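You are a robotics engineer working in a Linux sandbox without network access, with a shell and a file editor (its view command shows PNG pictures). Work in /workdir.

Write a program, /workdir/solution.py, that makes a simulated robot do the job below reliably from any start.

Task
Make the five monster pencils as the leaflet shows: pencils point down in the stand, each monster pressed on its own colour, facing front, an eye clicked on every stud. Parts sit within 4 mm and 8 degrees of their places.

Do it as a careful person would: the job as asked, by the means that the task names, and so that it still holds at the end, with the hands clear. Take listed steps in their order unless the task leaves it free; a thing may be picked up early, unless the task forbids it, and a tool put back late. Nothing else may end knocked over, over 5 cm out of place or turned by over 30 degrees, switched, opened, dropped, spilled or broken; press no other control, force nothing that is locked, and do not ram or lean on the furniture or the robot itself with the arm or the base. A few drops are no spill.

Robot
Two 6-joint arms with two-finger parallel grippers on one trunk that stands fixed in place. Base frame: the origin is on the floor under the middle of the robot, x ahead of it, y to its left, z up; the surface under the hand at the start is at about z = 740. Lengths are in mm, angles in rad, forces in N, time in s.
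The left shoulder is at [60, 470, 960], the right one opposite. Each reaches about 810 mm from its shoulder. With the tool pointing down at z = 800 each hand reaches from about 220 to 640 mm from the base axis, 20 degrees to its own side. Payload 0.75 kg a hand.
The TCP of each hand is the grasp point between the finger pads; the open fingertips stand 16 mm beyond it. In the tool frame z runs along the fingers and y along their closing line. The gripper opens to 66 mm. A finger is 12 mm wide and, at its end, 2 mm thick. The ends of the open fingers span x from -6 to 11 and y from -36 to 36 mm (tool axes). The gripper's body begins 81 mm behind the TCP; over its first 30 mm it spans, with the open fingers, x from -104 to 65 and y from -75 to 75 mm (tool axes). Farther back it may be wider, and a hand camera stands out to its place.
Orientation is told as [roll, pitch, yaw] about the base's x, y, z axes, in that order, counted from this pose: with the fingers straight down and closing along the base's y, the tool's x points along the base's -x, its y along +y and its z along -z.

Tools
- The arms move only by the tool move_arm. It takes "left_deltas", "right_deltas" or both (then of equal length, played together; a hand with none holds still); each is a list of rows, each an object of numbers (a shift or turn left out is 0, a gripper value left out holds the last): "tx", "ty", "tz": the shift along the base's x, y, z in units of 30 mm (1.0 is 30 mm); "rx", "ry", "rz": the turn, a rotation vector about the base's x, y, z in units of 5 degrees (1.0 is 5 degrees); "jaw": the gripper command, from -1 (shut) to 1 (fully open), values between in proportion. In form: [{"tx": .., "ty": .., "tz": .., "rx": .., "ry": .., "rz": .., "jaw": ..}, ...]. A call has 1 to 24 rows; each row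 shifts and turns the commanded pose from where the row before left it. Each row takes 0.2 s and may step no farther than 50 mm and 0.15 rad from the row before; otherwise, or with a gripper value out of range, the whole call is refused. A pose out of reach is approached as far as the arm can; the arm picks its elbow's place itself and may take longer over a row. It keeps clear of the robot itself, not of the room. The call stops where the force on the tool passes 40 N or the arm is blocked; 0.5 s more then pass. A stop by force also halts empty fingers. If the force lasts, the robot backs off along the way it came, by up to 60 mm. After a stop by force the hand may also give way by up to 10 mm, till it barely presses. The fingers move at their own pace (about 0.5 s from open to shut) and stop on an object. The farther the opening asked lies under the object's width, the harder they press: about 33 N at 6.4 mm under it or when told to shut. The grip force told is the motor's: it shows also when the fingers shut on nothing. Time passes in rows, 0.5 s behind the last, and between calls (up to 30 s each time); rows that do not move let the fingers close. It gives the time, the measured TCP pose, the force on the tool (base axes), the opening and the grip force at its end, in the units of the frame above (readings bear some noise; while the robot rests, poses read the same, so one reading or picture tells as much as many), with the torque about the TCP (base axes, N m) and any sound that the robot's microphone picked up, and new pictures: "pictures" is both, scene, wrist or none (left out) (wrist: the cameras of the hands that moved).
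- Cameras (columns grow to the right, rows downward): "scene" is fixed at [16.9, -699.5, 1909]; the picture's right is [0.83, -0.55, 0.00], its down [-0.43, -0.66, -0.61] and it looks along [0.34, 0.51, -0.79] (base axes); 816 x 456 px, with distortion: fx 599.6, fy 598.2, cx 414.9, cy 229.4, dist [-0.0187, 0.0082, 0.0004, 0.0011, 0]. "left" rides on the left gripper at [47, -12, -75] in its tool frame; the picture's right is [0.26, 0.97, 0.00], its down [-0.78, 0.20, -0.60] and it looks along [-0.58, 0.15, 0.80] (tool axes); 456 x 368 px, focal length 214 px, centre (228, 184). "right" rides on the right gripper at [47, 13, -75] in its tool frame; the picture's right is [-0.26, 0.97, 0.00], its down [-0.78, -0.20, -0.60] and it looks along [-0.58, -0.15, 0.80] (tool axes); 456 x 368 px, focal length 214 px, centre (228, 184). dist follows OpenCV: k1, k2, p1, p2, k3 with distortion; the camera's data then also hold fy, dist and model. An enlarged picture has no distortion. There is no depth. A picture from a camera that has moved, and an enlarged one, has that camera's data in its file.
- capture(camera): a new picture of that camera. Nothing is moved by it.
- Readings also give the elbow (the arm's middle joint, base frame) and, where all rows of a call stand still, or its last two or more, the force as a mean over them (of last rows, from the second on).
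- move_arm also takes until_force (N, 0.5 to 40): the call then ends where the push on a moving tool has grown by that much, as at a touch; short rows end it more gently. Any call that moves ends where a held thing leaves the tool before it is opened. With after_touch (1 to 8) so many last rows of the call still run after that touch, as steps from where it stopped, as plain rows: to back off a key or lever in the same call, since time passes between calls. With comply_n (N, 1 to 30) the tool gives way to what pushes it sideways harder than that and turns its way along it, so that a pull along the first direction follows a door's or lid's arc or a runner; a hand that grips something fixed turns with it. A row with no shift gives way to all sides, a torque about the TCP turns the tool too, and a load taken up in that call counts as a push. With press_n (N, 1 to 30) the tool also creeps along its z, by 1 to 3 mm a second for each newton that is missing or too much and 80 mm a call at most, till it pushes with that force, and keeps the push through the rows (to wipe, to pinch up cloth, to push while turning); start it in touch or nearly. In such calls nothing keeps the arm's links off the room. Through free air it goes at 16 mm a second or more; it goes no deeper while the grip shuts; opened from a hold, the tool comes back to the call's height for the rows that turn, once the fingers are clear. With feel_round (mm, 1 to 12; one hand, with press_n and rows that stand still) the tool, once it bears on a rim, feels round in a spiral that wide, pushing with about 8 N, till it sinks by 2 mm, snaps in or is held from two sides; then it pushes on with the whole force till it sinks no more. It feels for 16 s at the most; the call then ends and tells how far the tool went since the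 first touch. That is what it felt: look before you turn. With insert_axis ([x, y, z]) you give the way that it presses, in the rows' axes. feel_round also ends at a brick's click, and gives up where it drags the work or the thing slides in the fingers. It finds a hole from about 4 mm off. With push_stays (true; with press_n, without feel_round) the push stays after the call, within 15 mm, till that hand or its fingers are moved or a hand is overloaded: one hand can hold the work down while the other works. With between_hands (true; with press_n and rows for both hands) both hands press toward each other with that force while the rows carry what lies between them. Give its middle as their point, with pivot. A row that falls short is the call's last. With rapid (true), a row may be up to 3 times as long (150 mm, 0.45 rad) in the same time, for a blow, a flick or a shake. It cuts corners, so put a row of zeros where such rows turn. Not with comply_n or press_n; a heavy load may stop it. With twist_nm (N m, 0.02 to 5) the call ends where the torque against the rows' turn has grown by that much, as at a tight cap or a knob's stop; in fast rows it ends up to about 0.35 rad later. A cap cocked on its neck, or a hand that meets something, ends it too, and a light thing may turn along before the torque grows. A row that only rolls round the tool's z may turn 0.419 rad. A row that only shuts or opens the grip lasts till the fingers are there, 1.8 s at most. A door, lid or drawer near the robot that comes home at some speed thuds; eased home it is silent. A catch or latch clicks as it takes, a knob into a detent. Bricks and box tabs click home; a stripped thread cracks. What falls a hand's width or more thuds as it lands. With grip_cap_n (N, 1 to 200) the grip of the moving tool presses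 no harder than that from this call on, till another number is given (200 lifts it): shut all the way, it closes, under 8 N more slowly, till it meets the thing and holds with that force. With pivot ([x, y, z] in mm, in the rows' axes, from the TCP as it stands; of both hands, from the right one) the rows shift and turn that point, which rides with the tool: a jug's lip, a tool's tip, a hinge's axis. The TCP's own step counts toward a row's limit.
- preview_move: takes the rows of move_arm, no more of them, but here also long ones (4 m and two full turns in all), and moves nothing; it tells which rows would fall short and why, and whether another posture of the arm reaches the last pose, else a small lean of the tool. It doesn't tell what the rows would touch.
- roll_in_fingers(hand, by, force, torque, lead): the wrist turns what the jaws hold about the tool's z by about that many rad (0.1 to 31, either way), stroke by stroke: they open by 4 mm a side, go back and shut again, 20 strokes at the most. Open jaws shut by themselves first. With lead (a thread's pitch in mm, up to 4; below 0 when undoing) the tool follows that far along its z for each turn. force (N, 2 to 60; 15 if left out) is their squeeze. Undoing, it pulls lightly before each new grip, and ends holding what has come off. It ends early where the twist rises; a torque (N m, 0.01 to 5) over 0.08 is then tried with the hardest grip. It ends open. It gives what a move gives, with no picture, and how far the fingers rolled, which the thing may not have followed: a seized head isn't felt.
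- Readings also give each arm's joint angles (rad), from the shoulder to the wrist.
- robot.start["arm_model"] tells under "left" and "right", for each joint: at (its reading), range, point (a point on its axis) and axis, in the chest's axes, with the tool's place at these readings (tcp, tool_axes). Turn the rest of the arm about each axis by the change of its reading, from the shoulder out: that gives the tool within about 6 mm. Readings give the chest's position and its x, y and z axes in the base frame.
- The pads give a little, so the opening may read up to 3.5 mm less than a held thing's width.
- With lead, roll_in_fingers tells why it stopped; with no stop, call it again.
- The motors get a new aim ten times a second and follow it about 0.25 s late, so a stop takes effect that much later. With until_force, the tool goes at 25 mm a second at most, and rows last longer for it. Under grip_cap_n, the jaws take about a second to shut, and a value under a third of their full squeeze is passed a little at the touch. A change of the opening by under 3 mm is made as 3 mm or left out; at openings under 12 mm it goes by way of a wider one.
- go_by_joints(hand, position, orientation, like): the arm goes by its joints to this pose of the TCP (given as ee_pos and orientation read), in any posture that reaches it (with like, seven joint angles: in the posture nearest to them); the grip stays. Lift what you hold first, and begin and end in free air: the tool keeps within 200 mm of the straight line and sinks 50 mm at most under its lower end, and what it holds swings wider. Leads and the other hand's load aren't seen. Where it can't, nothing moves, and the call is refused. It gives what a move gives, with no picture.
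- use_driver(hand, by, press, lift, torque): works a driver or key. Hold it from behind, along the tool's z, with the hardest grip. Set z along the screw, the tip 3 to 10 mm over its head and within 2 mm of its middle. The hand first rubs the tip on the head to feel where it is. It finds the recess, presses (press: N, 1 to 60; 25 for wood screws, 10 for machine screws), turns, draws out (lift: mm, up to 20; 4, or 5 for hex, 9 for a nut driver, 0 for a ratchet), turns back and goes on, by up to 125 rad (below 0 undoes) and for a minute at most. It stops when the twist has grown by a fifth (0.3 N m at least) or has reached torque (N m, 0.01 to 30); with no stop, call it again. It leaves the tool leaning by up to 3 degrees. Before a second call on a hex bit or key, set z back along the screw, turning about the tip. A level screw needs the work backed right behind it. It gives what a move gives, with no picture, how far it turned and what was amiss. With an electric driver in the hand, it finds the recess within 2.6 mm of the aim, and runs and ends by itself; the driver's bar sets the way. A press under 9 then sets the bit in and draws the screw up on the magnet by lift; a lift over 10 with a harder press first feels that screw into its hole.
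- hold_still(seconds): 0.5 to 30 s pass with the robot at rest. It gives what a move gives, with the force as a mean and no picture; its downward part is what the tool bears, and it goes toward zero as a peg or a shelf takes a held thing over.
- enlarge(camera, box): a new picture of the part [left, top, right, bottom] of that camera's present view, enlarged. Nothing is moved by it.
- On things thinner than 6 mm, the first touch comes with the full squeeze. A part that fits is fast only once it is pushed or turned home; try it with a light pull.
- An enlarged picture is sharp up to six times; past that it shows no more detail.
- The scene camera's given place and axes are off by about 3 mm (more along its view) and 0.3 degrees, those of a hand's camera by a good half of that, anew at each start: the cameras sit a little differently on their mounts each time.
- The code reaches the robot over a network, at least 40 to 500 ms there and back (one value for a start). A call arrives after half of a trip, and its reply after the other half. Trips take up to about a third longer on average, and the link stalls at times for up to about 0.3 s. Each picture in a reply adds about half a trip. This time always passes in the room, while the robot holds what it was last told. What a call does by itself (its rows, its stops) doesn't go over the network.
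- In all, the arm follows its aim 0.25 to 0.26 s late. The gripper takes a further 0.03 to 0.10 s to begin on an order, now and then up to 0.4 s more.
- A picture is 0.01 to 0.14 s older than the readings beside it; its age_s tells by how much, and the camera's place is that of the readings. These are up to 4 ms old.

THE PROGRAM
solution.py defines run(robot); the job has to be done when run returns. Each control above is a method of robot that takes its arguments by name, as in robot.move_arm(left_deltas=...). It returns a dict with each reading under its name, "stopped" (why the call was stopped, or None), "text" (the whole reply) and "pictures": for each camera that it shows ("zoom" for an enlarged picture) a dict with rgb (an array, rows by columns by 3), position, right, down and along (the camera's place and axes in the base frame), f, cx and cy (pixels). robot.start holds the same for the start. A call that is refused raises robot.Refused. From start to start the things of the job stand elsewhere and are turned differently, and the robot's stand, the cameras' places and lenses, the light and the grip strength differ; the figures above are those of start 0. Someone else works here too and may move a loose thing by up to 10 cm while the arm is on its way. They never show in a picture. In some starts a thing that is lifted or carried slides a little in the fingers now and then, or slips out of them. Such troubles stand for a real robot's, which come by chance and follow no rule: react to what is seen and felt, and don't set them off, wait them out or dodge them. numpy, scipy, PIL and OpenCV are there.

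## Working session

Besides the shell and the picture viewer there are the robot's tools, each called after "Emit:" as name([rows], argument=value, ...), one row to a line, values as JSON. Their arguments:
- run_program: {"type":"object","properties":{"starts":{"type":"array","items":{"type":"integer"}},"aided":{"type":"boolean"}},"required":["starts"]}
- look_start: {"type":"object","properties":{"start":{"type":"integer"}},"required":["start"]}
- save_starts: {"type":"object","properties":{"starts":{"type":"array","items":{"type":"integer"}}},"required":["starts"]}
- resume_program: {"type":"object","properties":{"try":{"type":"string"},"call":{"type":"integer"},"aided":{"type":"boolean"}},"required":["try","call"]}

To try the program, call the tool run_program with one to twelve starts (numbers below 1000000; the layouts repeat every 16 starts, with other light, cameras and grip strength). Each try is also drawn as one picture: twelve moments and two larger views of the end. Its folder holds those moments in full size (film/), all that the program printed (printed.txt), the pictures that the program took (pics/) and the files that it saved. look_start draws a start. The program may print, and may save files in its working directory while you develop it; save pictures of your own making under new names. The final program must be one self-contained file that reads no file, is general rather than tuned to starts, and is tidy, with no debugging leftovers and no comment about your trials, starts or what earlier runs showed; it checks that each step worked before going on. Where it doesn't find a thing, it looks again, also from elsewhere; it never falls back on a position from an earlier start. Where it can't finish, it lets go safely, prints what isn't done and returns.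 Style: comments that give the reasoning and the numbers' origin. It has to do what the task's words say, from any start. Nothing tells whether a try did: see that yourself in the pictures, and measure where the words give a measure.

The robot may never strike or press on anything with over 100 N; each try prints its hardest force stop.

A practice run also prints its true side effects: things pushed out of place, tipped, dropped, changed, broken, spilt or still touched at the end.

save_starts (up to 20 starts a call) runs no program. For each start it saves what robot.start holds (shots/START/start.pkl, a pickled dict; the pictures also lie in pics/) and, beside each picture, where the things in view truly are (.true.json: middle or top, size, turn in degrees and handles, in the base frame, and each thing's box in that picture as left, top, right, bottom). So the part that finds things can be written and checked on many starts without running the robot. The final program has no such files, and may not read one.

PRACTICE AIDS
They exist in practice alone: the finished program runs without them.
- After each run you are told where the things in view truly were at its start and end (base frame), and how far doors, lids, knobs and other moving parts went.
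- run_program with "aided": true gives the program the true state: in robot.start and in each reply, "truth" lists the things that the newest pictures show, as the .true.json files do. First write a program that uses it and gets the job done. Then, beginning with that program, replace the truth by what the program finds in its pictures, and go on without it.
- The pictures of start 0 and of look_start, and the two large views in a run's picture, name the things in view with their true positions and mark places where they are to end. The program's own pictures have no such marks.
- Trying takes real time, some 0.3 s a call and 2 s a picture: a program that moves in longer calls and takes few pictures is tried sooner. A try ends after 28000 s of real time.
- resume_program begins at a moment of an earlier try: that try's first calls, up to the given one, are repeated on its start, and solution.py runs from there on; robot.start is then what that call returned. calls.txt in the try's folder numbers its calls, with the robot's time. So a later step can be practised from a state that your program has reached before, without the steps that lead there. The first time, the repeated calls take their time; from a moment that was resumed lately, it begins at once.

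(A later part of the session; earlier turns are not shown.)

View /workdir/runs/002_start4/pics/000_scene.png

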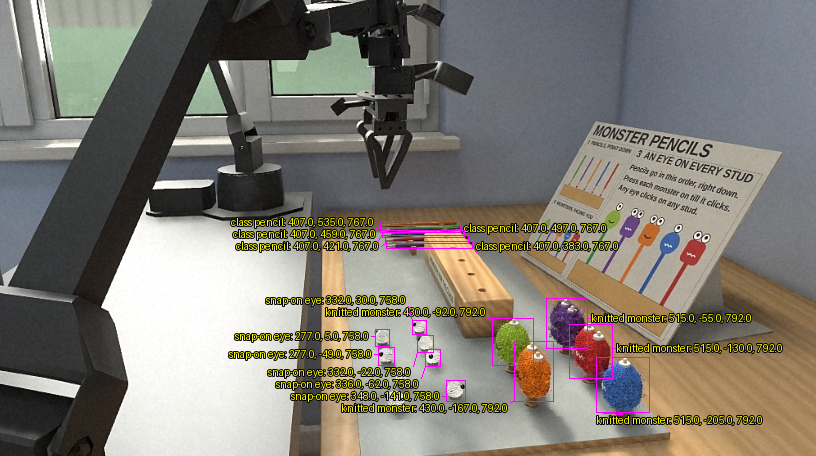

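```bash
cd /workdir; cat > solution.py <<'E'
import numpy as np, cv2
def sv(n,r,c='zoom'):
    p=r['pictures'][c]
    cv2.imwrite(n+'.png',p['rgb'][:,:,::-1])
    print(n,p['rgb'].shape,{k:v for k,v in p.items() if k!='rgb'})
def run(robot):
    print([a for a in dir(robot) if not a.startswith('_')])
    print(robot.start.get('truth'))
    r=robot.enlarge(camera='scene',box=[510,110,790,350]); sv('leaf',r)
    print(r['text']); print(r.keys())
    r=robot.enlarge(camera='scene',box=[480,285,660,430]); sv('mons',r)
    r=robot.enlarge(camera='scene',box=[360,310,480,420]); sv('eyes',r)
    r=robot.enlarge(camera='scene',box=[370,205,520,345]); sv('stand',r)
    r=robot.enlarge(camera='right',box=[0,0,456,368]); sv('r_full',r)
    r=robot.enlarge(camera='right',box=[114,92,342,276]); sv('r_half',r)
    r=robot.enlarge(camera='left',box=[190,150,266,211]); sv('l_6',r)
E
```

```text
(no output)
```

Emit:
run_program(starts=[4], aided=true)

```text
start 4: the program ran to its end; ended at 3 s after 7 calls; force stops 0; side effects: none; picture: runs/003_start4/film.png
truly, at the start (base frame, mm): class pencil middle [407.0, 497.0, 767.0], turned -90.0 degrees; class pencil middle [407.0, 383.0, 767.0], turned -90.0 degrees; class pencil middle [407.0, 535.0, 767.0], turned -90.0 degrees; class pencil middle [407.0, 459.0, 767.0], turned -90.0 degrees; class pencil middle [407.0, 421.0, 767.0], turned -90.0 degrees; knitted monster middle [430.0, -92.0, 792.0], turned -81.0 degrees; snap-on eye middle [332.0, 30.0, 758.0], turned -65.0 degrees; knitted monster middle [515.0, -55.0, 792.0], turned -90.0 degrees; snap-on eye middle [332.0, -22.0, 758.0], turned -107.0 degrees; snap-on eye middle [336.0, -62.0, 758.0], turned -25.0 degrees; knitted monster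 middle [430.0, -167.0, 792.0], turned -93.0 degrees; snap-on eye middle [348.0, -141.0, 758.0], turned 70.0 degrees; snap-on eye middle [277.0, 5.0, 758.0], turned -126.0 degrees; knitted monster middle [515.0, -205.0, 792.0], turned -104.0 degrees; snap-on eye middle [277.0, -49.0, 758.0], turned -50.0 degrees; knitted monster middle [515.0, -130.0, 792.0], turned -85.0 degrees
truly, at the end (base frame, mm): class pencil middle [407.0, 497.0, 767.0], turned -90.0 degrees; class pencil middle [407.0, 383.0, 767.0], turned -90.0 degrees; class pencil middle [407.0, 535.0, 767.0], turned -90.0 degrees; class pencil middle [407.0, 459.0, 767.0], turned -90.0 degrees; class pencil middle [407.0, 421.0, 767.0], turned -90.0 degrees; knitted monster middle [430.0, -92.0, 792.0], turned -81.0 degrees; snap-on eye middle [332.0, 30.0, 758.0], turned -65.0 degrees; knitted monster middle [515.0, -55.0, 792.0], turned -90.0 degrees; snap-on eye middle [332.0, -22.0, 758.0], turned -107.0 degrees; snap-on eye middle [336.0, -62.0, 758.0], turned -25.0 degrees; knitted monster middle [430.0, -167.0, 792.0], turned -93.0 degrees; snap-on eye middle [348.0, -141.0, 758.0], turned 70.0 degrees; snap-on eye middle [277.0, 5.0, 758.0], turned -126.0 degrees; knitted monster middle [515.0, -205.0, 792.0], turned -104.0 degrees; snap-on eye middle [277.0, -49.0, 758.0], turned -50.0 degrees; knitted monster middle [515.0, -130.0, 792.0], turned -85.0 degrees
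}, {'name': 'snap-on eye', 'centre': [277.0, 5.0, 758.0], 'size': [19.0, 21.0, 19.0], 'yaw': -126.0, 'tilt': 0, 'foot_top_z': [749.0, 768.0]}, {'name': 'knitted monster', 'centre': [515.0, -205.0, 792.0], 'size': [45.0, 39.0, 54.0], 'yaw': -104.0, 'tilt': 0, 'foot_top_z': [765.0, 819.0]}, {'name': 'snap-on eye', 'centre': [277.0, -49.0, 758.0], 'size': [19.0, 21.0, 19.0], 'yaw': -50.0, 'tilt': 0, 'foot_top_z': [749.0, 768.0]}, {'name': 'knitted monster', 'centre': [515.0, -130.0, 792.0], 'size': [46.0, 32.0, 55.0], 'yaw': -85.0, 'tilt': 0, 'foot_top_z': [765.0, 819.0]}]
leaf (453, 816, 3) {'position': array([ 215.6, -724.2, 1119.7]), 'right': array([ 0.9899, -0.1421,  0.    ]), 'down': array([-0.039 , -0.2715, -0.9616]), 'along': array([ 0.1366,  0.9519, -0.2743]), 'f': 1107.2, 'cx': 27.9, 'cy': 225.3, 'age_s': 0.103}
1.87 times; it has an f, cx and cy of its own
dict_keys(['stopped', 'text', '1.87 times; it has an f, cx and cy of its own', 'truth', 'pictures'])
mons (453, 816, 3) {'position': array([ 215.6, -724.2, 1119.7]), 'right': array([ 0.9899, -0.1421,  0.    ]), 'down': array([-0.039 , -0.2715, -0.9616]), 'along': array([ 0.1366,  0.9519, -0.2743]), 'f': 1834.6, 'cx': -74.2, 'cy': -173.0, 'age_s': 0.125}
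eyes (453, 816, 3) {'position': array([ 215.6, -724.2, 1119.7]), 'right': array([ 0.9899, -0.1421,  0.    ]), 'down': array([-0.039 , -0.2715, -0.9616]), 'along': array([ 0.1366,  0.9519, -0.2743]), 'f': 2422.9, 'cx': 387.3, 'cy': -331.1, 'age_s': 0.104}
stand (453, 816, 3) {'position': array([ 215.6, -724.2, 1119.7]), 'right': array([ 0.9899, -0.1421,  0.    ]), 'down': array([-0.039 , -0.2715, -0.9616]), 'along': array([ 0.1366,  0.9519, -0.2743]), 'f': 1906.5, 'cx': 311.1, 'cy': 78.9, 'age_s': 0.123}
r_full (368, 456, 3) {'position': array([ 241.7,   36.7, 1057. ]), 'right': array([ 0.2526,  0.9675, -0.0132]), 'down': array([ 0.7801, -0.1955,  0.5945]), 'along': array([ 0.5725, -0.1604, -0.804 ]), 'f': 214.5, 'cx': 228.0, 'cy': 184.0, 'age_s': 0.132}
r_half (368, 456, 3) {'position': array([ 241.7,   36.7, 1057. ]), 'right': array([ 0.2526,  0.9675, -0.0132]), 'down': array([ 0.78  , -0.1956,  0.5945]), 'along': array([ 0.5725, -0.1603, -0.804 ]), 'f': 429.1, 'cx': 228.0, 'cy': 184.0, 'age_s': 0.11}
l_6 (368, 456, 3) {'position': array([ 278.8,  416.9, 1162.8]), 'right': array([-0.2566,  0.9665,  0.0022]), 'down': array([0.7811, 0.2061, 0.5894]), 'along': array([ 0.5693,  0.153 , -0.8078]), 'f': 1287.3, 'cx': 228.0, 'cy': 205.0, 'age_s': 0.119}
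```

```bash
cd /workdir; ls -R runs/003_start4 | head -50; cat runs/003_start4/calls.txt; cd runs/003_start4; python3 -c "
import cv2,numpy as np
a=[cv2.imread(n+'.png') for n in ['leaf','mons','eyes','stand']]
cv2.imwrite('/tmp/a.png',np.vstack([np.hstack(a[:2]),np.hstack(a[2:])]))
a=[cv2.imread(n+'.png') for n in ['r_full','r_half','l_6']]
cv2.imwrite('/tmp/b.png',np.hstack(a))
"
```

```text
runs/003_start4:
calls.txt
eyes.png
film
film.png
l_6.png
leaf.png
mons.png
pics
printed.txt
r_full.png
r_half.png
solution.py
stand.png

runs/003_start4/film:
00_0s.png
01_0s.png
02_0s.png
03_0s.png
04_0s.png
05_0s.png
06_3s.png
07_3s.png
08_3s.png
09_3s.png
10_3s.png
11_3s.png

runs/003_start4/pics:
000_left.json
000_left.png
000_right.json
000_right.png
000_scene.json
000_scene.png
001_zoom.json
001_zoom.png
002_zoom.json
002_zoom.png
003_zoom.json
003_zoom.png
004_zoom.json
004_zoom.png
005_zoom.json
005_zoom.png
006_zoom.json
006_zoom.png
007_zoom.json
007_zoom.png
1 0.2 s enlarge
2 0.6 s enlarge
3 1.0 s enlarge
4 1.4 s enlarge
5 1.9 s enlarge
6 2.3 s enlarge
7 2.7 s enlarge
```

View /tmp/a.png

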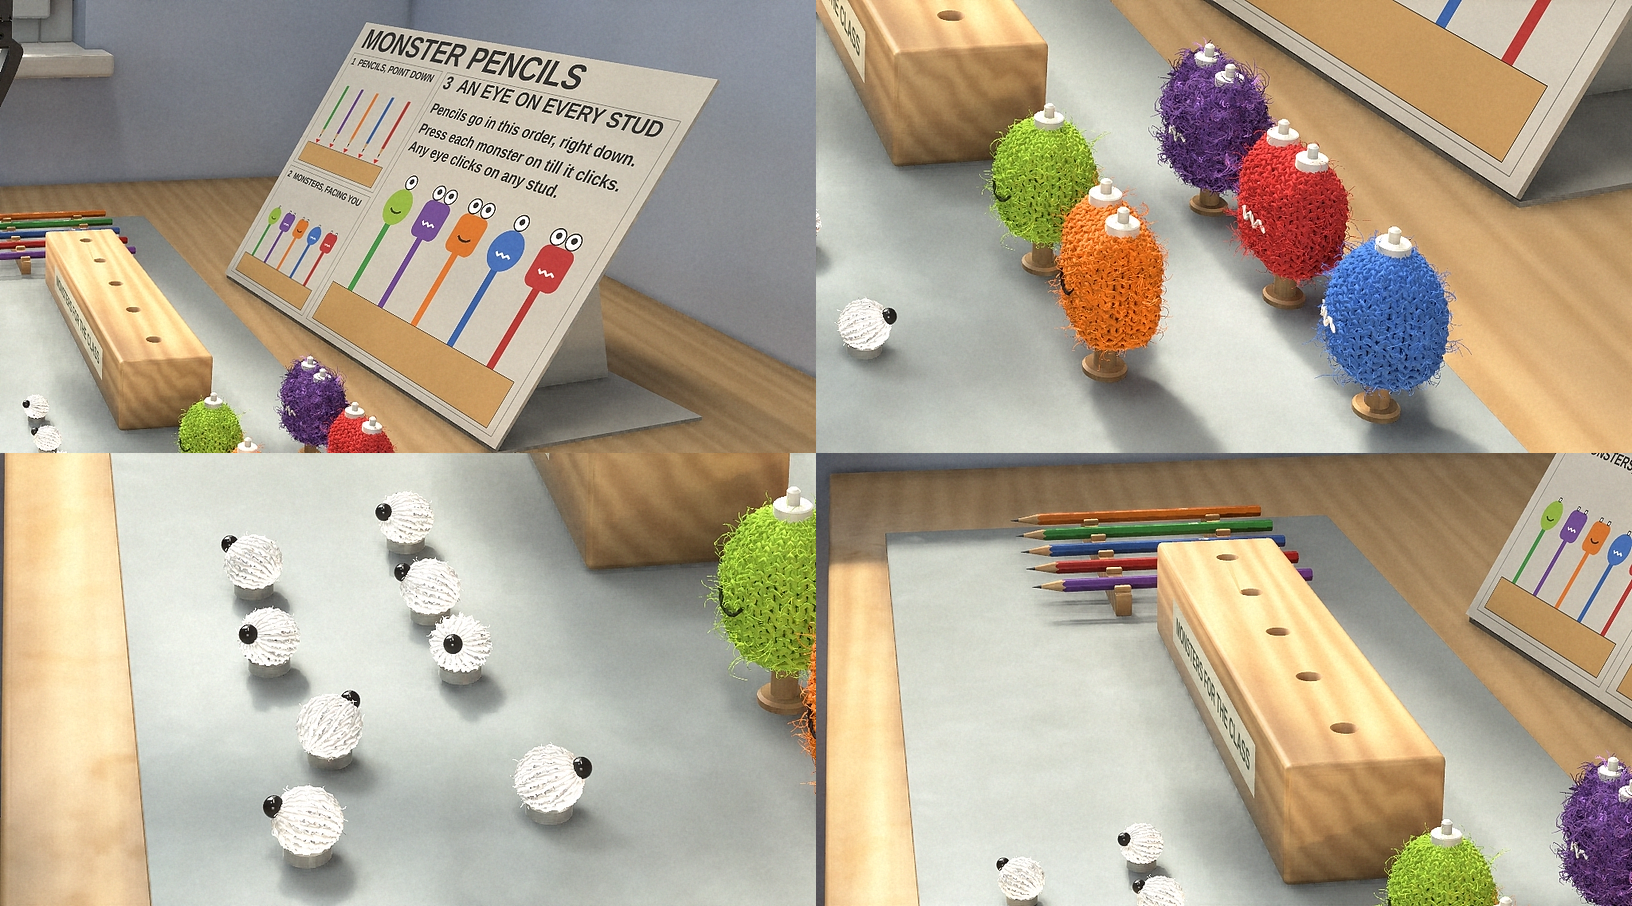

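View /tmp/b.png

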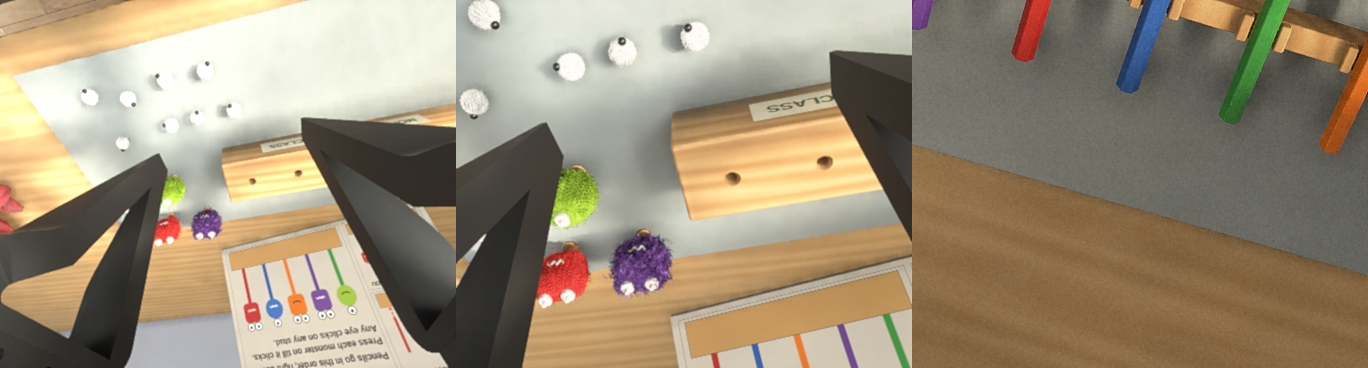

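```bash
mkdir -p /workdir/dev; cd /workdir; cat > dev/u.py <<'E'
import numpy as np, cv2, json, pickle
def cam(path):
    d=json.load(open(path)); 
    return {k:(np.array(v) if isinstance(v,list) else v) for k,v in d.items()}
def ray(c,uv):
    u,v=uv
    if 'dist' in c:
        K=np.array([[c['f'],0,c['cx']],[0,c.get('fy',c['f']),c['cy']],[0,0,1]])
        x,y=cv2.undistortPoints(np.array([[[u,v]]],float),K,np.array(c['dist'],float))[0,0]
    else: x,y=(u-c['cx'])/c['f'],(v-c['cy'])/c['f']
    d=c['along']+x*c['right']+y*c['down']; return d/np.linalg.norm(d)
def onz(c,uv,z):
    d=ray(c,uv); return c['position']+d*(z-c['position'][2])/d[2]
def proj(c,P):
    P=np.atleast_2d(P)-c['position']; z=P@c['along']; x=P@c['right']/z; y=P@c['down']/z
    if 'dist' in c:
        k1,k2,p1,p2,k3=c['dist']; r2=x*x+y*y; g=1+k1*r2+k2*r2*r2+k3*r2**3
        x,y=x*g+2*p1*x*y+p2*(r2+2*x*x), y*g+p1*(r2+2*y*y)+2*p2*x*y
    return np.stack([c['cx']+c['f']*x,c['cy']+c.get('fy',c['f'])*y],1)
def grid(ims,n):
    h=max(i.shape[0] for i in ims); w=max(i.shape[1] for i in ims)
    ims=[cv2.copyMakeBorder(i if i.ndim==3 else cv2.cvtColor(i,cv2.COLOR_GRAY2BGR),0,h-i.shape[0],0,w-i.shape[1],0) for i in ims]
    while len(ims)%n: ims.append(np.zeros_like(ims[0]))
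    return np.vstack([np.hstack(ims[i:i+n]) for i in range(0,len(ims),n)])
E
python3 -c "
import sys; sys.path.insert(0,'dev')
from u import *
c=cam('runs/003_start4/pics/004_zoom.json')
for z in (790,795,800):
  print(z)
  for uv in [(410,104),(434,139),(462,178),(492,223),(527,275),(342,92),(465,86),(470,312),(629,305)]:
    print(uv,onz(c,uv,z).round(1))
for uv in [(470,430),(625,425)]: print(onz(c,uv,748).round(1))
# top-down mosaics
ims=[]
for i in (12,13,15,7):
    c=cam(f'shots/{i}/pics/000_scene.json'); im=cv2.imread(f'shots/{i}/pics/000_scene.png')
    X,Y=np.meshgrid(np.arange(800,200,-1.5),np.arange(650,-500,-1.5),indexing='ij')
    uv=proj(c,np.stack([X.ravel(),Y.ravel(),np.full(X.size,795)],1)).astype(np.float32).reshape(*X.shape,2)
    ims.append(cv2.remap(im,uv[...,0],uv[...,1],cv2.INTER_CUBIC))
cv2.imwrite('/tmp/a.png',grid(ims,2))
"
```

```text
790
(410, 104) [431.  356.9 790. ]
(434, 139) [431.2 286.9 790. ]
(462, 178) [432.1 217.8 790. ]
(492, 223) [431.8 148.  790. ]
(527, 275) [431.8  77.8 790. ]
(342, 92) [394.4 388.1 790. ]
(465, 86) [472.3 390.4 790. ]
(470, 312) [395.9  38.8 790. ]
(629, 305) [467.8  36.5 790. ]
795
(410, 104) [427.7 340.5 795. ]
(434, 139) [427.9 271.6 795. ]
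(462, 178) [428.8 203.5 795. ]
(492, 223) [428.6 134.8 795. ]
(527, 275) [428.5  65.7 795. ]
(342, 92) [391.7 371.3 795. ]
(465, 86) [468.4 373.5 795. ]
(470, 312) [393.2  27.2 795. ]
(629, 305) [464.  25. 795.]
800
(410, 104) [424.4 324.1 800. ]
(434, 139) [424.6 256.2 800. ]
(462, 178) [425.5 189.2 800. ]
(492, 223) [425.3 121.5 800. ]
(527, 275) [425.2  53.5 800. ]
(342, 92) [389.  354.4 800. ]
(465, 86) [464.5 356.6 800. ]
(470, 312) [390.5  15.6 800. ]
(629, 305) [460.1  13.4 800. ]
[390.1   8.7 748. ]
[457.8   3.9 748. ]
```

View /tmp/a.png

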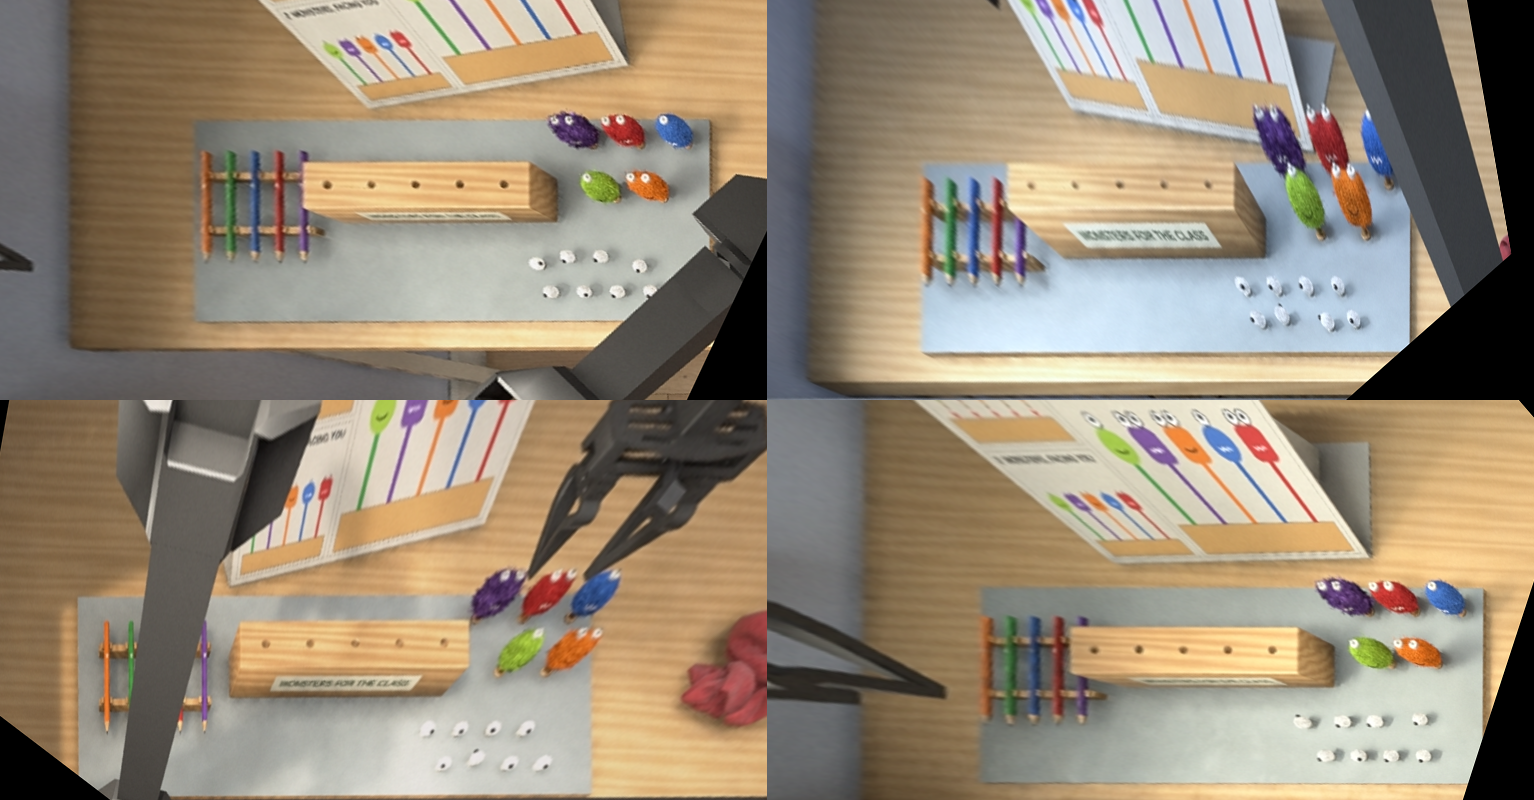

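```bash
cd /workdir; cat > dev/base0.py <<'E'
import numpy as np, cv2, pickle, time
from scipy.spatial.transform import Rotation as Rot
R0=np.diag([-1.,1.,-1.])
def rpy2R(o): return Rot.from_euler('xyz',o).as_matrix()@R0
def R2rpy(R): return Rot.from_matrix(R@R0.T).as_euler('xyz')
def tool(az,tilt,roll=0):
    return Rot.from_euler('ZY',[np.radians(az),-np.radians(tilt)]).as_matrix()@R0@Rot.from_euler('z',np.radians(roll)).as_matrix()
LOG=[]
class B:
    def __init__(s,robot):
        s.r=robot; s.last=dict(robot.start); s.cmd={h:s.pose(h) for h in('left','right')}
    def pose(s,h): return np.array(s.last[h+'_ee_pos']),rpy2R(s.last[h+'_orientation'])
    def upd(s,r,tag=''):
        s.last.update({k:v for k,v in r.items()})
        LOG.append((tag,{k:v for k,v in r.items()},{h:s.cmd[h] for h in s.cmd}))
        return r
    def goto(s,h,p,R=None,step=40,rstep=0.12,jaw=None,hold=0,tag='',**kw):
        p0,Rc=s.cmd[h]; p=np.array(p,float)
        if R is None: R=Rc
        d=p-p0; w=Rot.from_matrix(R@Rc.T).as_rotvec()
        n=int(max(1,np.ceil(np.linalg.norm(d)/step),np.ceil(np.linalg.norm(w)/rstep)))
        row=dict(zip(['tx','ty','tz','rx','ry','rz'],map(float,np.r_[d/n/30,np.degrees(w)/n/5])))
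        if jaw is not None: row['jaw']=jaw
        rows=[row]*n+[{'tx':0.}]*hold
        s.cmd[h]=(p,R)
        while rows:
            r=s.upd(s.r.move_arm(**{h+'_deltas':rows[:24]},**kw),tag); rows=rows[24:]
            if r['stopped']: print('STOP',r['stopped']); break
        pm,Rm=s.pose(h)
        print(tag,h,'t',r['time'],'cmd',p.round(1),'err',(pm-p).round(1),np.degrees(Rot.from_matrix(Rm@R.T).as_rotvec()).round(2),'F',r[h+'_force'],'gap',r[h+'_finger_gap'],'q',r[h+'_joint angles'])
        return r
    def cap(s,h,tag=''):
        return s.upd(s.r.capture(camera=h),tag)
    def zoom(s,h,box,tag=''):
        return s.upd(s.r.enlarge(camera=h,box=[int(round(b)) for b in box]),tag)
    def dump(s): pickle.dump(LOG,open('log.pkl','wb'))
E
cat > dev/t1.py <<'E'
def run(robot):
    b=B(robot)
    h='right'
    r=b.goto(h,[332,-200,950],tool(0,0),tag='a'); print(r['text'])
    b.goto(h,b.cmd[h][0],tag='zero'); b.goto(h,b.cmd[h][0],tag='zero')
    for d in [(1,0,0)]*5+[(-1,0,0)]*5+[(0,1,0)]*5+[(0,-1,0)]*5+[(0,0,1)]*5+[(0,0,-1)]*5:
        b.goto(h,b.cmd[h][0]+d,tag=str(d))
    r=b.cap(h); print(r['text'])
    b.goto(h,[420,-200,860],tool(0,0),tag='b'); b.cap(h)
    b.goto(h,[430,-200,810],tool(0,0),tag='b'); b.cap(h); b.zoom(h,[114,0,342,184])
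    b.goto(h,[430,-280,880],tool(0,30),tag='c'); b.cap(h)
    b.goto(h,[470,-280,820],tool(0,45),tag='d'); b.cap(h); b.zoom(h,[114,92,342,276])
    b.goto(h,[430,-280,950],tool(20,45),tag='e'); b.cap(h)
    b.goto(h,[470,-112,900],tool(40,30),tag='e'); b.cap(h)
    b.goto(h,[500,-112,850],tool(40,20),tag='e'); b.cap(h); b.zoom(h,[114,0,342,184])
    b.goto(h,[420,-150,1000],tool(40,80),tag='f'); b.cap(h)
    b.cap('scene')
    h='left'
    b.goto(h,[480,310,900],tool(0,0),tag='g'); b.cap(h)
    b.goto(h,[500,310,830],tool(0,0),tag='g'); b.cap(h)
    b.goto(h,[480,310,830],tool(0,-30),tag='g'); b.cap(h)
    b.cap('scene')
    b.dump()
E
cat dev/base0.py dev/t1.py > solution.py
```

```text
(no output)
```

Emit:
run_program(starts=[0], aided=true)

```text
start 0: the program ran to its end; ended at 75 s after 61 calls; force stops 0; side effects: none; picture: runs/004_start0/film.png
truly, at the start (base frame, mm): class pencil middle [507.0, 347.0, 767.0], turned -90.0 degrees; class pencil middle [507.0, 233.0, 767.0], turned -90.0 degrees; class pencil middle [507.0, 385.0, 767.0], turned -90.0 degrees; class pencil middle [507.0, 309.0, 767.0], turned -90.0 degrees; class pencil middle [507.0, 271.0, 767.0], turned -90.0 degrees; knitted monster middle [530.0, -242.0, 792.0], turned -81.0 degrees; snap-on eye middle [442.0, -101.0, 758.0], turned -98.0 degrees; knitted monster middle [615.0, -205.0, 792.0], turned -90.0 degrees; snap-on eye middle [432.0, -172.0, 758.0], turned -107.0 degrees; snap-on eye middle [432.0, -223.0, 758.0], turned -126.0 degrees; knitted monster middle [530.0, -317.0, 792.0], turned -93.0 degrees; snap-on eye middle [432.0, -276.0, 758.0], turned -97.0 degrees; snap-on eye middle [377.0, -145.0, 758.0], turned -126.0 degrees; knitted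 monster middle [615.0, -355.0, 792.0], turned -104.0 degrees; snap-on eye middle [377.0, -199.0, 758.0], turned -50.0 degrees; knitted monster middle [615.0, -280.0, 792.0], turned -85.0 degrees
truly, at the end (base frame, mm): class pencil middle [507.0, 347.0, 767.0], turned -90.0 degrees; class pencil middle [507.0, 233.0, 767.0], turned -90.0 degrees; class pencil middle [507.0, 385.0, 767.0], turned -90.0 degrees; class pencil middle [507.0, 309.0, 767.0], turned -90.0 degrees; class pencil middle [507.0, 271.0, 767.0], turned -90.0 degrees; knitted monster middle [530.0, -242.0, 792.0], turned -81.0 degrees; snap-on eye middle [442.0, -101.0, 758.0], turned -98.0 degrees; knitted monster middle [615.0, -205.0, 792.0], turned -90.0 degrees; snap-on eye middle [432.0, -172.0, 758.0], turned -107.0 degrees; snap-on eye middle [432.0, -223.0, 758.0], turned -126.0 degrees; knitted monster middle [530.0, -317.0, 792.0], turned -93.0 degrees; snap-on eye middle [432.0, -276.0, 758.0], turned -97.0 degrees; knitted monster middle [615.0, -355.0, 792.0], turned -104.0 degrees; snap-on eye middle [377.0, -199.0, 758.0], turned -50.0 degrees; knitted monster middle [615.0, -280.0, 792.0], turned -85.0 degrees; snap-on eye middle [377.0, -250.0, 758.0], turned -111.0 degrees
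[-0.46  0.63 -0.17] F [2.4, 2.6, -4.0] gap 65.9 q [0.784, 0.143, 0.0, 1.766, 0.002, 1.246, 0.785]
(0, 0, -1) right t 36.9 cmd [ 332. -200.  953.] err [-1.5 -0.4 -3.8] [-0.46  0.63 -0.17] F [3.6, 4.5, -0.9] gap 65.9 q [0.784, 0.143, 0.0, 1.766, 0.002, 1.246, 0.785]
(0, 0, -1) right t 38.1 cmd [ 332. -200.  952.] err [-1.4 -0.2 -2.8] [-0.46  0.52 -0.17] F [4.4, 4.4, 0.6] gap 65.9 q [0.784, 0.143, 0.0, 1.766, 0.002, 1.246, 0.785]
(0, 0, -1) right t 39.4 cmd [ 332. -200.  951.] err [-1.   0.1 -1.7] [-0.29  0.4  -0.34] F [4.9, 4.8, 0.3] gap 65.9 q [0.782, 0.141, 0.0, 1.766, 0.002, 1.243, 0.785]
(0, 0, -1) right t 40.7 cmd [ 332. -200.  950.] err [-0.6  0.3 -0.5] [-0.23  0.29 -0.29] F [2.8, 4.7, 0.0] gap 65.9 q [0.782, 0.141, 0.0, 1.768, 0.002, 1.239, 0.785]
taken
b right t 43.4 cmd [ 420. -200.  860.] err [-6.1 -1.9  5.4] [ 0.17 -0.   -0.11] F [-7.4, -4.7, 0.0] gap 65.9 q [0.648, 0.431, 0.0, 1.634, 0.003, 1.075, 0.646]
b right t 45.6 cmd [ 430. -200.  810.] err [-3.9 -0.1  6.7] [ 0.4  -0.29 -0.11] F [-3.1, -1.3, 2.5] gap 65.9 q [0.634, 0.543, 0.0, 1.63, 0.003, 0.962, 0.632]
c right t 49.2 cmd [ 430. -280.  880.] err [-3.   1.3 -4.7] [-0.2   1.01  0.46] F [6.2, 6.5, -2.6] gap 65.9 q [0.616, 0.155, 0.0, 2.135, -0.607, 0.508, 1.089]
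d right t 51.7 cmd [ 470. -280.  820.] err [-1.1  1.1  8.5] [ 1.29 -0.22  0.1 ] F [2.3, 1.3, 2.0] gap 65.9 q [0.613, 0.361, 0.0, 2.199, -1.829, 0.422, 2.325]
e right t 55.2 cmd [ 430. -280.  950.] err [-1.5 -0.4 -7.3] [-0.72  1.1   1.15] F [3.3, 0.8, -4.3] gap 65.9 q [0.531, -0.08, 0.0, 2.281, -0.555, 0.218, 0.656]
e right t 58.0 cmd [ 470. -112.  900.] err [-2.5 -5.1  2.7] [0.4  0.6  0.28] F [-6.4, -5.9, 0.1] gap 65.9 q [0.712, 0.403, 0.0, 1.641, 0.012, 0.579, 0.002]
e right t 60.2 cmd [ 500. -112.  850.] err [-5.2 -1.1  2.8] [0.72 0.31 0.55] F [-9.3, -7.4, 1.5] gap 65.9 q [0.681, 0.621, 0.0, 1.395, 0.03, 0.775, -0.044]
f right t 63.9 cmd [ 420. -150. 1000.] err [ 38.2  17.2 -82.5] [-19.48  23.76   0.73] F [7.9, 5.4, -2.1] gap 65.9 q [0.698, 0.264, 0.0, 1.977, 0.328, 0.044, -0.328]
g left t 68.2 cmd [480. 310. 900.] err [-5.4  3.   2.2] [-0.11  0.4   0.  ] F [-8.2, 2.2, 0.0] gap 65.9 q [0.36, 0.38, 0.0, 1.581, 0.005, 1.185, 0.356]
g left t 70.5 cmd [500. 310. 830.] err [-6.5  3.   2.5] [-0.23  0.52 -0.11] F [-9.2, 3.0, 1.2] gap 65.9 q [0.344, 0.539, 0.0, 1.573, 0.007, 1.037, 0.339]
g left t 73.3 cmd [480. 310. 830.] err [-4.3  1.9  1.7] [-0.25 -0.49  0.26] F [-14.5, 3.9, 1.2] gap 65.9 q [0.297, 0.822, 0.0, 1.141, 0.152, 1.672, 0.276]
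```

```bash
cd /workdir/runs/004_start0; head -c 9000 printed.txt; ls pics | head -80 | tr '\n' ' '; python3 -c "
import sys,glob; sys.path.insert(0,'/workdir/dev')
from u import *
f=[x for x in sorted(glob.glob('pics/*.png')) if 'scene' not in x and not x.startswith('pics/000')]
print(f)
cv2.imwrite('/tmp/a.png',grid([cv2.imread(x) for x in f],4))
"
```

```text
a right t 1.4 cmd [ 332. -200.  950.] err [-0.4  2.8 -3.8] [-0.63  0.63 -0.17] F [7.3, 7.3, -0.3] gap 65.9 q [0.787, 0.157, 0.0, 1.758, 0.002, 1.243, 0.787]
time: 1.4
left_ee_pos: [310.1, 170.3, 1089.8]
left_orientation: [0.007, 0.009, -0.002]
left_force: [0.2, -1.4, -0.2]
left_torque: [0.03, -0.02, -0.02]
left_finger_gap: 65.9
left_grasp_force: 0.0
left_joint angles: [0.874, 0.12, 0.0, 1.321, 0.003, 1.712, 0.873]
left_elbow: [120.9, 397.0, 1251.1]
right_ee_pos: [331.6, -197.2, 946.2]
right_orientation: [-0.011, 0.011, -0.003]
right_force: [7.3, 7.3, -0.3]
right_torque: [-0.08, 0.11, -0.06]
right_finger_gap: 65.9
right_grasp_force: 0.0
right_joint angles: [0.787, 0.157, 0.0, 1.758, 0.002, 1.243, 0.787]
right_elbow: [134.9, -395.1, 1247.0]
right joints allow a turn about the tool's z of: [2.269, -3.84]
chest position: [0.0, 0.1, 960.1]
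chest axes: [[1.0, 0.0, 0.0], [0.0, 1.0, 0.0], [0.0, 0.0, 1.0]]
zero right t 2.6 cmd [ 332. -200.  950.] err [-0.4  1.5 -4.2] [-0.63  0.63 -0.17] F [6.4, 7.2, 0.7] gap 65.9 q [0.785, 0.154, 0.0, 1.763, 0.002, 1.239, 0.787]
zero right t 3.9 cmd [ 332. -200.  950.] err [-0.5  1.3 -4.2] [-0.51  0.63 -0.17] F [6.6, 6.6, 0.0] gap 65.9 q [0.784, 0.154, 0.0, 1.765, 0.002, 1.239, 0.787]
(1, 0, 0) right t 5.1 cmd [ 333. -200.  950.] err [-0.9  1.2 -4.3] [-0.51  0.63 -0.17] F [6.6, 6.5, 0.4] gap 65.9 q [0.782, 0.154, 0.0, 1.765, 0.002, 1.237, 0.785]
(1, 0, 0) right t 6.3 cmd [ 334. -200.  950.] err [-1.7  0.8 -4.3] [-0.51  0.63 -0.17] F [2.5, 4.6, -0.8] gap 65.9 q [0.782, 0.152, 0.0, 1.765, 0.002, 1.237, 0.784]
(1, 0, 0) right t 7.6 cmd [ 335. -200.  950.] err [-2.4  0.1 -4.1] [-0.51  0.52 -0.17] F [0.3, 1.3, -2.8] gap 65.9 q [0.78, 0.152, 0.0, 1.765, 0.002, 1.237, 0.782]
(1, 0, 0) right t 8.8 cmd [ 336. -200.  950.] err [-2.5 -0.5 -4. ] [-0.4   0.52 -0.06] F [-0.8, 0.7, -1.7] gap 65.9 q [0.777, 0.152, 0.0, 1.765, 0.002, 1.237, 0.778]
(1, 0, 0) right t 10.1 cmd [ 337. -200.  950.] err [-2.7 -1.2 -3.4] [-0.4   0.52 -0.06] F [-0.3, 0.4, -2.9] gap 65.9 q [0.775, 0.152, 0.0, 1.765, 0.002, 1.237, 0.775]
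(-1, 0, 0) right t 11.3 cmd [ 336. -200.  950.] err [-1.6 -1.1 -3.1] [-0.4   0.4  -0.06] F [0.4, 0.3, -2.2] gap 65.9 q [0.775, 0.152, 0.0, 1.763, 0.002, 1.237, 0.775]
(-1, 0, 0) right t 12.5 cmd [ 335. -200.  950.] err [-0.5 -1.  -2.9] [-0.29  0.4  -0.11] F [3.9, 2.7, -0.9] gap 65.9 q [0.775, 0.15, 0.0, 1.763, 0.002, 1.237, 0.775]
(-1, 0, 0) right t 13.8 cmd [ 334. -200.  950.] err [ 0.5 -0.5 -3. ] [-0.29  0.4  -0.23] F [3.9, 3.0, -0.7] gap 65.9 q [0.775, 0.15, 0.0, 1.763, 0.002, 1.237, 0.777]
(-1, 0, 0) right t 15.0 cmd [ 333. -200.  950.] err [ 1.4 -0.5 -2.9] [-0.29  0.4  -0.23] F [6.5, 5.7, 0.3] gap 65.9 q [0.775, 0.15, 0.0, 1.763, 0.002, 1.237, 0.777]
(-1, 0, 0) right t 16.2 cmd [ 332. -200.  950.] err [ 1.5  0.  -2.9] [-0.29  0.4  -0.23] F [7.4, 5.6, -0.1] gap 65.9 q [0.778, 0.15, 0.0, 1.765, 0.002, 1.237, 0.78]
(0, 1, 0) right t 17.4 cmd [ 332. -199.  950.] err [ 1.3 -1.1 -2.9] [-0.29  0.4  -0.23] F [6.2, 5.4, 0.5] gap 65.9 q [0.778, 0.148, 0.0, 1.765, 0.002, 1.237, 0.78]
(0, 1, 0) right t 18.6 cmd [ 332. -198.  950.] err [-0.1 -1.  -2.9] [-0.29  0.4  -0.23] F [2.2, 0.9, -1.7] gap 65.9 q [0.782, 0.148, 0.0, 1.766, 0.002, 1.237, 0.785]
(0, 1, 0) right t 19.8 cmd [ 332. -197.  950.] err [-0.4 -1.6 -2.7] [-0.29  0.4  -0.23] F [0.3, 0.2, -2.8] gap 65.9 q [0.784, 0.148, 0.0, 1.765, 0.002, 1.237, 0.787]
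(0, 1, 0) right t 21.0 cmd [ 332. -196.  950.] err [-0.6 -2.2 -2.6] [-0.29  0.4  -0.23] F [-1.6, -1.9, -3.2] gap 65.9 q [0.785, 0.148, 0.0, 1.765, 0.002, 1.237, 0.789]
(0, 1, 0) right t 22.2 cmd [ 332. -195.  950.] err [-0.8 -2.4 -2.1] [-0.17  0.29 -0.23] F [-1.8, -2.7, -3.9] gap 65.9 q [0.787, 0.148, 0.0, 1.765, 0.002, 1.237, 0.791]
(0, -1, 0) right t 23.4 cmd [ 332. -196.  950.] err [-0.7 -1.2 -1.8] [-0.17  0.29 -0.23] F [0.1, -0.6, -1.8] gap 65.9 q [0.787, 0.148, 0.0, 1.763, 0.002, 1.237, 0.791]
(0, -1, 0) right t 24.7 cmd [ 332. -197.  950.] err [-0.7 -0.1 -1.6] [-0.17  0.29 -0.23] F [1.8, 1.0, -1.7] gap 65.9 q [0.787, 0.147, 0.0, 1.763, 0.002, 1.237, 0.791]
(0, -1, 0) right t 25.9 cmd [ 332. -198.  950.] err [-0.7  0.7 -1.4] [-0.17  0.17 -0.23] F [3.6, 3.4, -0.5] gap 65.9 q [0.787, 0.147, 0.0, 1.763, 0.002, 1.237, 0.791]
(0, -1, 0) right t 27.1 cmd [ 332. -199.  950.] err [-1.   1.3 -1.9] [-0.17  0.29 -0.23] F [5.6, 6.9, 2.1] gap 65.9 q [0.787, 0.147, 0.0, 1.765, 0.002, 1.237, 0.789]
(0, -1, 0) right t 28.3 cmd [ 332. -200.  950.] err [-0.3  1.2 -2.1] [-0.29  0.29 -0.23] F [6.0, 6.4, 0.8] gap 65.9 q [0.784, 0.147, 0.0, 1.766, 0.002, 1.237, 0.785]
(0, 0, 1) right t 29.6 cmd [ 332. -200.  951.] err [-0.4  1.  -3.1] [-0.29  0.29 -0.23] F [4.5, 3.6, -0.7] gap 65.9 q [0.784, 0.147, 0.0, 1.766, 0.002, 1.236, 0.785]
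(0, 0, 1) right t 30.8 cmd [ 332. -200.  952.] err [-0.5  0.8 -4. ] [-0.29  0.29 -0.23] F [2.8, 3.1, -2.0] gap 65.9 q [0.784, 0.145, 0.0, 1.768, 0.002, 1.237, 0.785]
(0, 0, 1) right t 32.0 cmd [ 332. -200.  953.] err [-0.9  0.3 -5.1] [-0.4   0.52 -0.17] F [2.4, 2.8, -2.8] gap 65.9 q [0.784, 0.145, 0.0, 1.766, 0.002, 1.241, 0.785]
(0, 0, 1) right t 33.2 cmd [ 332. -200.  954.] err [-1.3 -0.2 -5.8] [-0.46  0.63 -0.17] F [2.6, 2.8, -3.3] gap 65.9 q [0.784, 0.145, 0.0, 1.766, 0.002, 1.244, 0.785]
(0, 0, 1) right t 34.5 cmd [ 332. -200.  955.] err [-1.6 -0.4 -6.3] [-0.46  0.63 -0.17] F [3.1, 2.0, -3.8] gap 65.9 q [0.784, 0.143, 0.0, 1.766, 0.002, 1.246, 0.785]
(0, 0, -1) right t 35.7 cmd [ 332. -200.  954.] err [-1.5 -0.4 -5. ] [-0.46  0.63 -0.17] F [2.4, 2.6, -4.0] gap 65.9 q [0.784, 0.143, 0.0, 1.766, 0.002, 1.246, 0.785]
(0, 0, -1) right t 36.9 cmd [ 332. -200.  953.] err [-1.5 -0.4 -3.8] [-0.46  0.63 -0.17] F [3.6, 4.5, -0.9] gap 65.9 q [0.784, 0.143, 0.0, 1.766, 0.002, 1.246, 0.785]
(0, 0, -1) right t 38.1 cmd [ 332. -200.  952.] err [-1.4 -0.2 -2.8] [-0.46  0.52 -0.17] F [4.4, 4.4, 0.6] gap 65.9 q [0.784, 0.143, 0.0, 1.766, 0.002, 1.246, 0.785]
(0, 0, -1) right t 39.4 cmd [ 332. -200.  951.] err [-1.   0.1 -1.7] [-0.29  0.4  -0.34] F [4.9, 4.8, 0.3] gap 65.9 q [0.782, 0.141, 0.0, 1.766, 0.002, 1.243, 0.785]
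(0, 0, -1) right t 40.7 cmd [ 332. -200.  950.] err [-0.6  0.3 -0.5] [-0.23  0.29 -0.29] F [2.8, 4.7, 0.0] gap 65.9 q [0.782, 0.141, 0.0, 1.768, 0.002, 1.239, 0.785]
taken
b right t 43.4 cmd [ 420. -200.  860.] err [-6.1 -1.9  5.4] [ 0.17 -0.   -0.11] F [-7.4, -4.7, 0.0] gap 65.9 q [0.648, 0.431, 0.0, 1.634, 0.003, 1.075, 0.646]
b right t 45.6 cmd [ 430. -200.  810.] err [-3.9 -0.1  6.7] [ 0.4  -0.29 -0.11] F [-3.1, -1.3, 2.5] gap 65.9 q [0.634, 0.543, 0.0, 1.63, 0.003, 0.962, 0.632]
c right t 49.2 cmd [ 430. -280.  880.] err [-3.   1.3 -4.7] [-0.2   1.01  0.46] F [6.2, 6.5, -2.6] gap 65.9 q [0.616, 0.155, 0.0, 2.135, -0.607, 0.508, 1.089]
d right t 51.7 cmd [ 470. -280.  820.] err [-1.1  1.1  8.5] [ 1.29 -0.22  0.1 ] F [2.3, 1.3, 2.0] gap 65.9 q [0.613, 0.361, 0.0, 2.199, -1.829, 0.422, 2.325]
e right t 55.2 cmd [ 430. -280.  950.] err [-1.5 -0.4 -7.3] [-0.72  1.1   1.15] F [3.3, 0.8, -4.3] gap 65.9 q [0.531, -0.08, 0.0, 2.281, -0.555, 0.218, 0.656]
e right t 58.0 cmd [ 470. -112.  900.] err [-2.5 -5.1  2.7] [0.4  0.6  0.28] F [-6.4, -5.9, 0.1] gap 65.9 q [0.712, 0.403, 0.0, 1.641, 0.012, 0.579, 0.002]
e right t 60.2 cmd [ 500. -112.  850.] err [-5.2 -1.1  2.8] [0.72 0.31 0.55] F [-9.3, -7.4, 1.5] gap 65.9 q [0.681, 0.621, 0.0, 1.395, 0.03, 0.775, -0.044]
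f right t 63.9 cmd [ 420. -150. 1000.] err [ 38.2  17.2 -82.5] [-19.48  23.76   0.73] F [7.9, 5.4, -2.1] gap 65.9 q [0.698, 0.264, 0.0, 1.977, 0.328, 0.044, -0.328]
g left t 68.2 cmd [480. 310. 900.] err [-5.4  3.   2.2] [-0.11  0.4   0.  ] F [-8.2, 2.2, 0.0] gap 65.9 q [0.36, 0.38, 0.0, 1.581, 0.005, 1.185, 0.356]
g left t 70.5 cmd [500. 310. 830.] err [-6.5  3.   2.5] [-0.23  0.52 -0.11] F [-9.2, 3.0, 1.2] gap 65.9 q [0.344, 0.539, 0.0, 1.573, 0.007, 1.037, 0.339]
g left t 73.3 cmd [480. 310. 830.] err [-4.3  1.9  1.7] [-0.25 -0.49  0.26] F [-14.5, 3.9, 1.2] gap 65.9 q [0.297, 0.822, 0.0, 1.141, 0.152, 1.672, 0.276]
000_left.json 000_left.png 000_right.json 000_right.png 000_scene.json 000_scene.png 040_right.json 040_right.png 043_right.json 043_right.png 045_right.json 045_right.png 046_zoom.json 046_zoom.png 049_right.json 049_right.png 051_right.json 051_right.png 053_zoom.json 053_zoom.png 055_right.json 055_right.png 058_right.json 058_right.png 060_right.json 060_right.png 061_zoom.json 061_zoom.png 064_right.json 064_right.png 065_scene.json 065_scene.png 067_left.json 067_left.png 070_left.json 070_left.png 072_left.json 072_left.png 073_scene.json 073_scene.png ['pics/040_right.png', 'pics/043_right.png', 'pics/045_right.png', 'pics/046_zoom.png', 'pics/049_right.png', 'pics/051_right.png', 'pics/053_zoom.png', 'pics/055_right.png', 'pics/058_right.png', 'pics/060_right.png', 'pics/061_zoom.png', 'pics/064_right.png', 'pics/067_left.png', 'pics/070_left.png', 'pics/072_left.png']
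```

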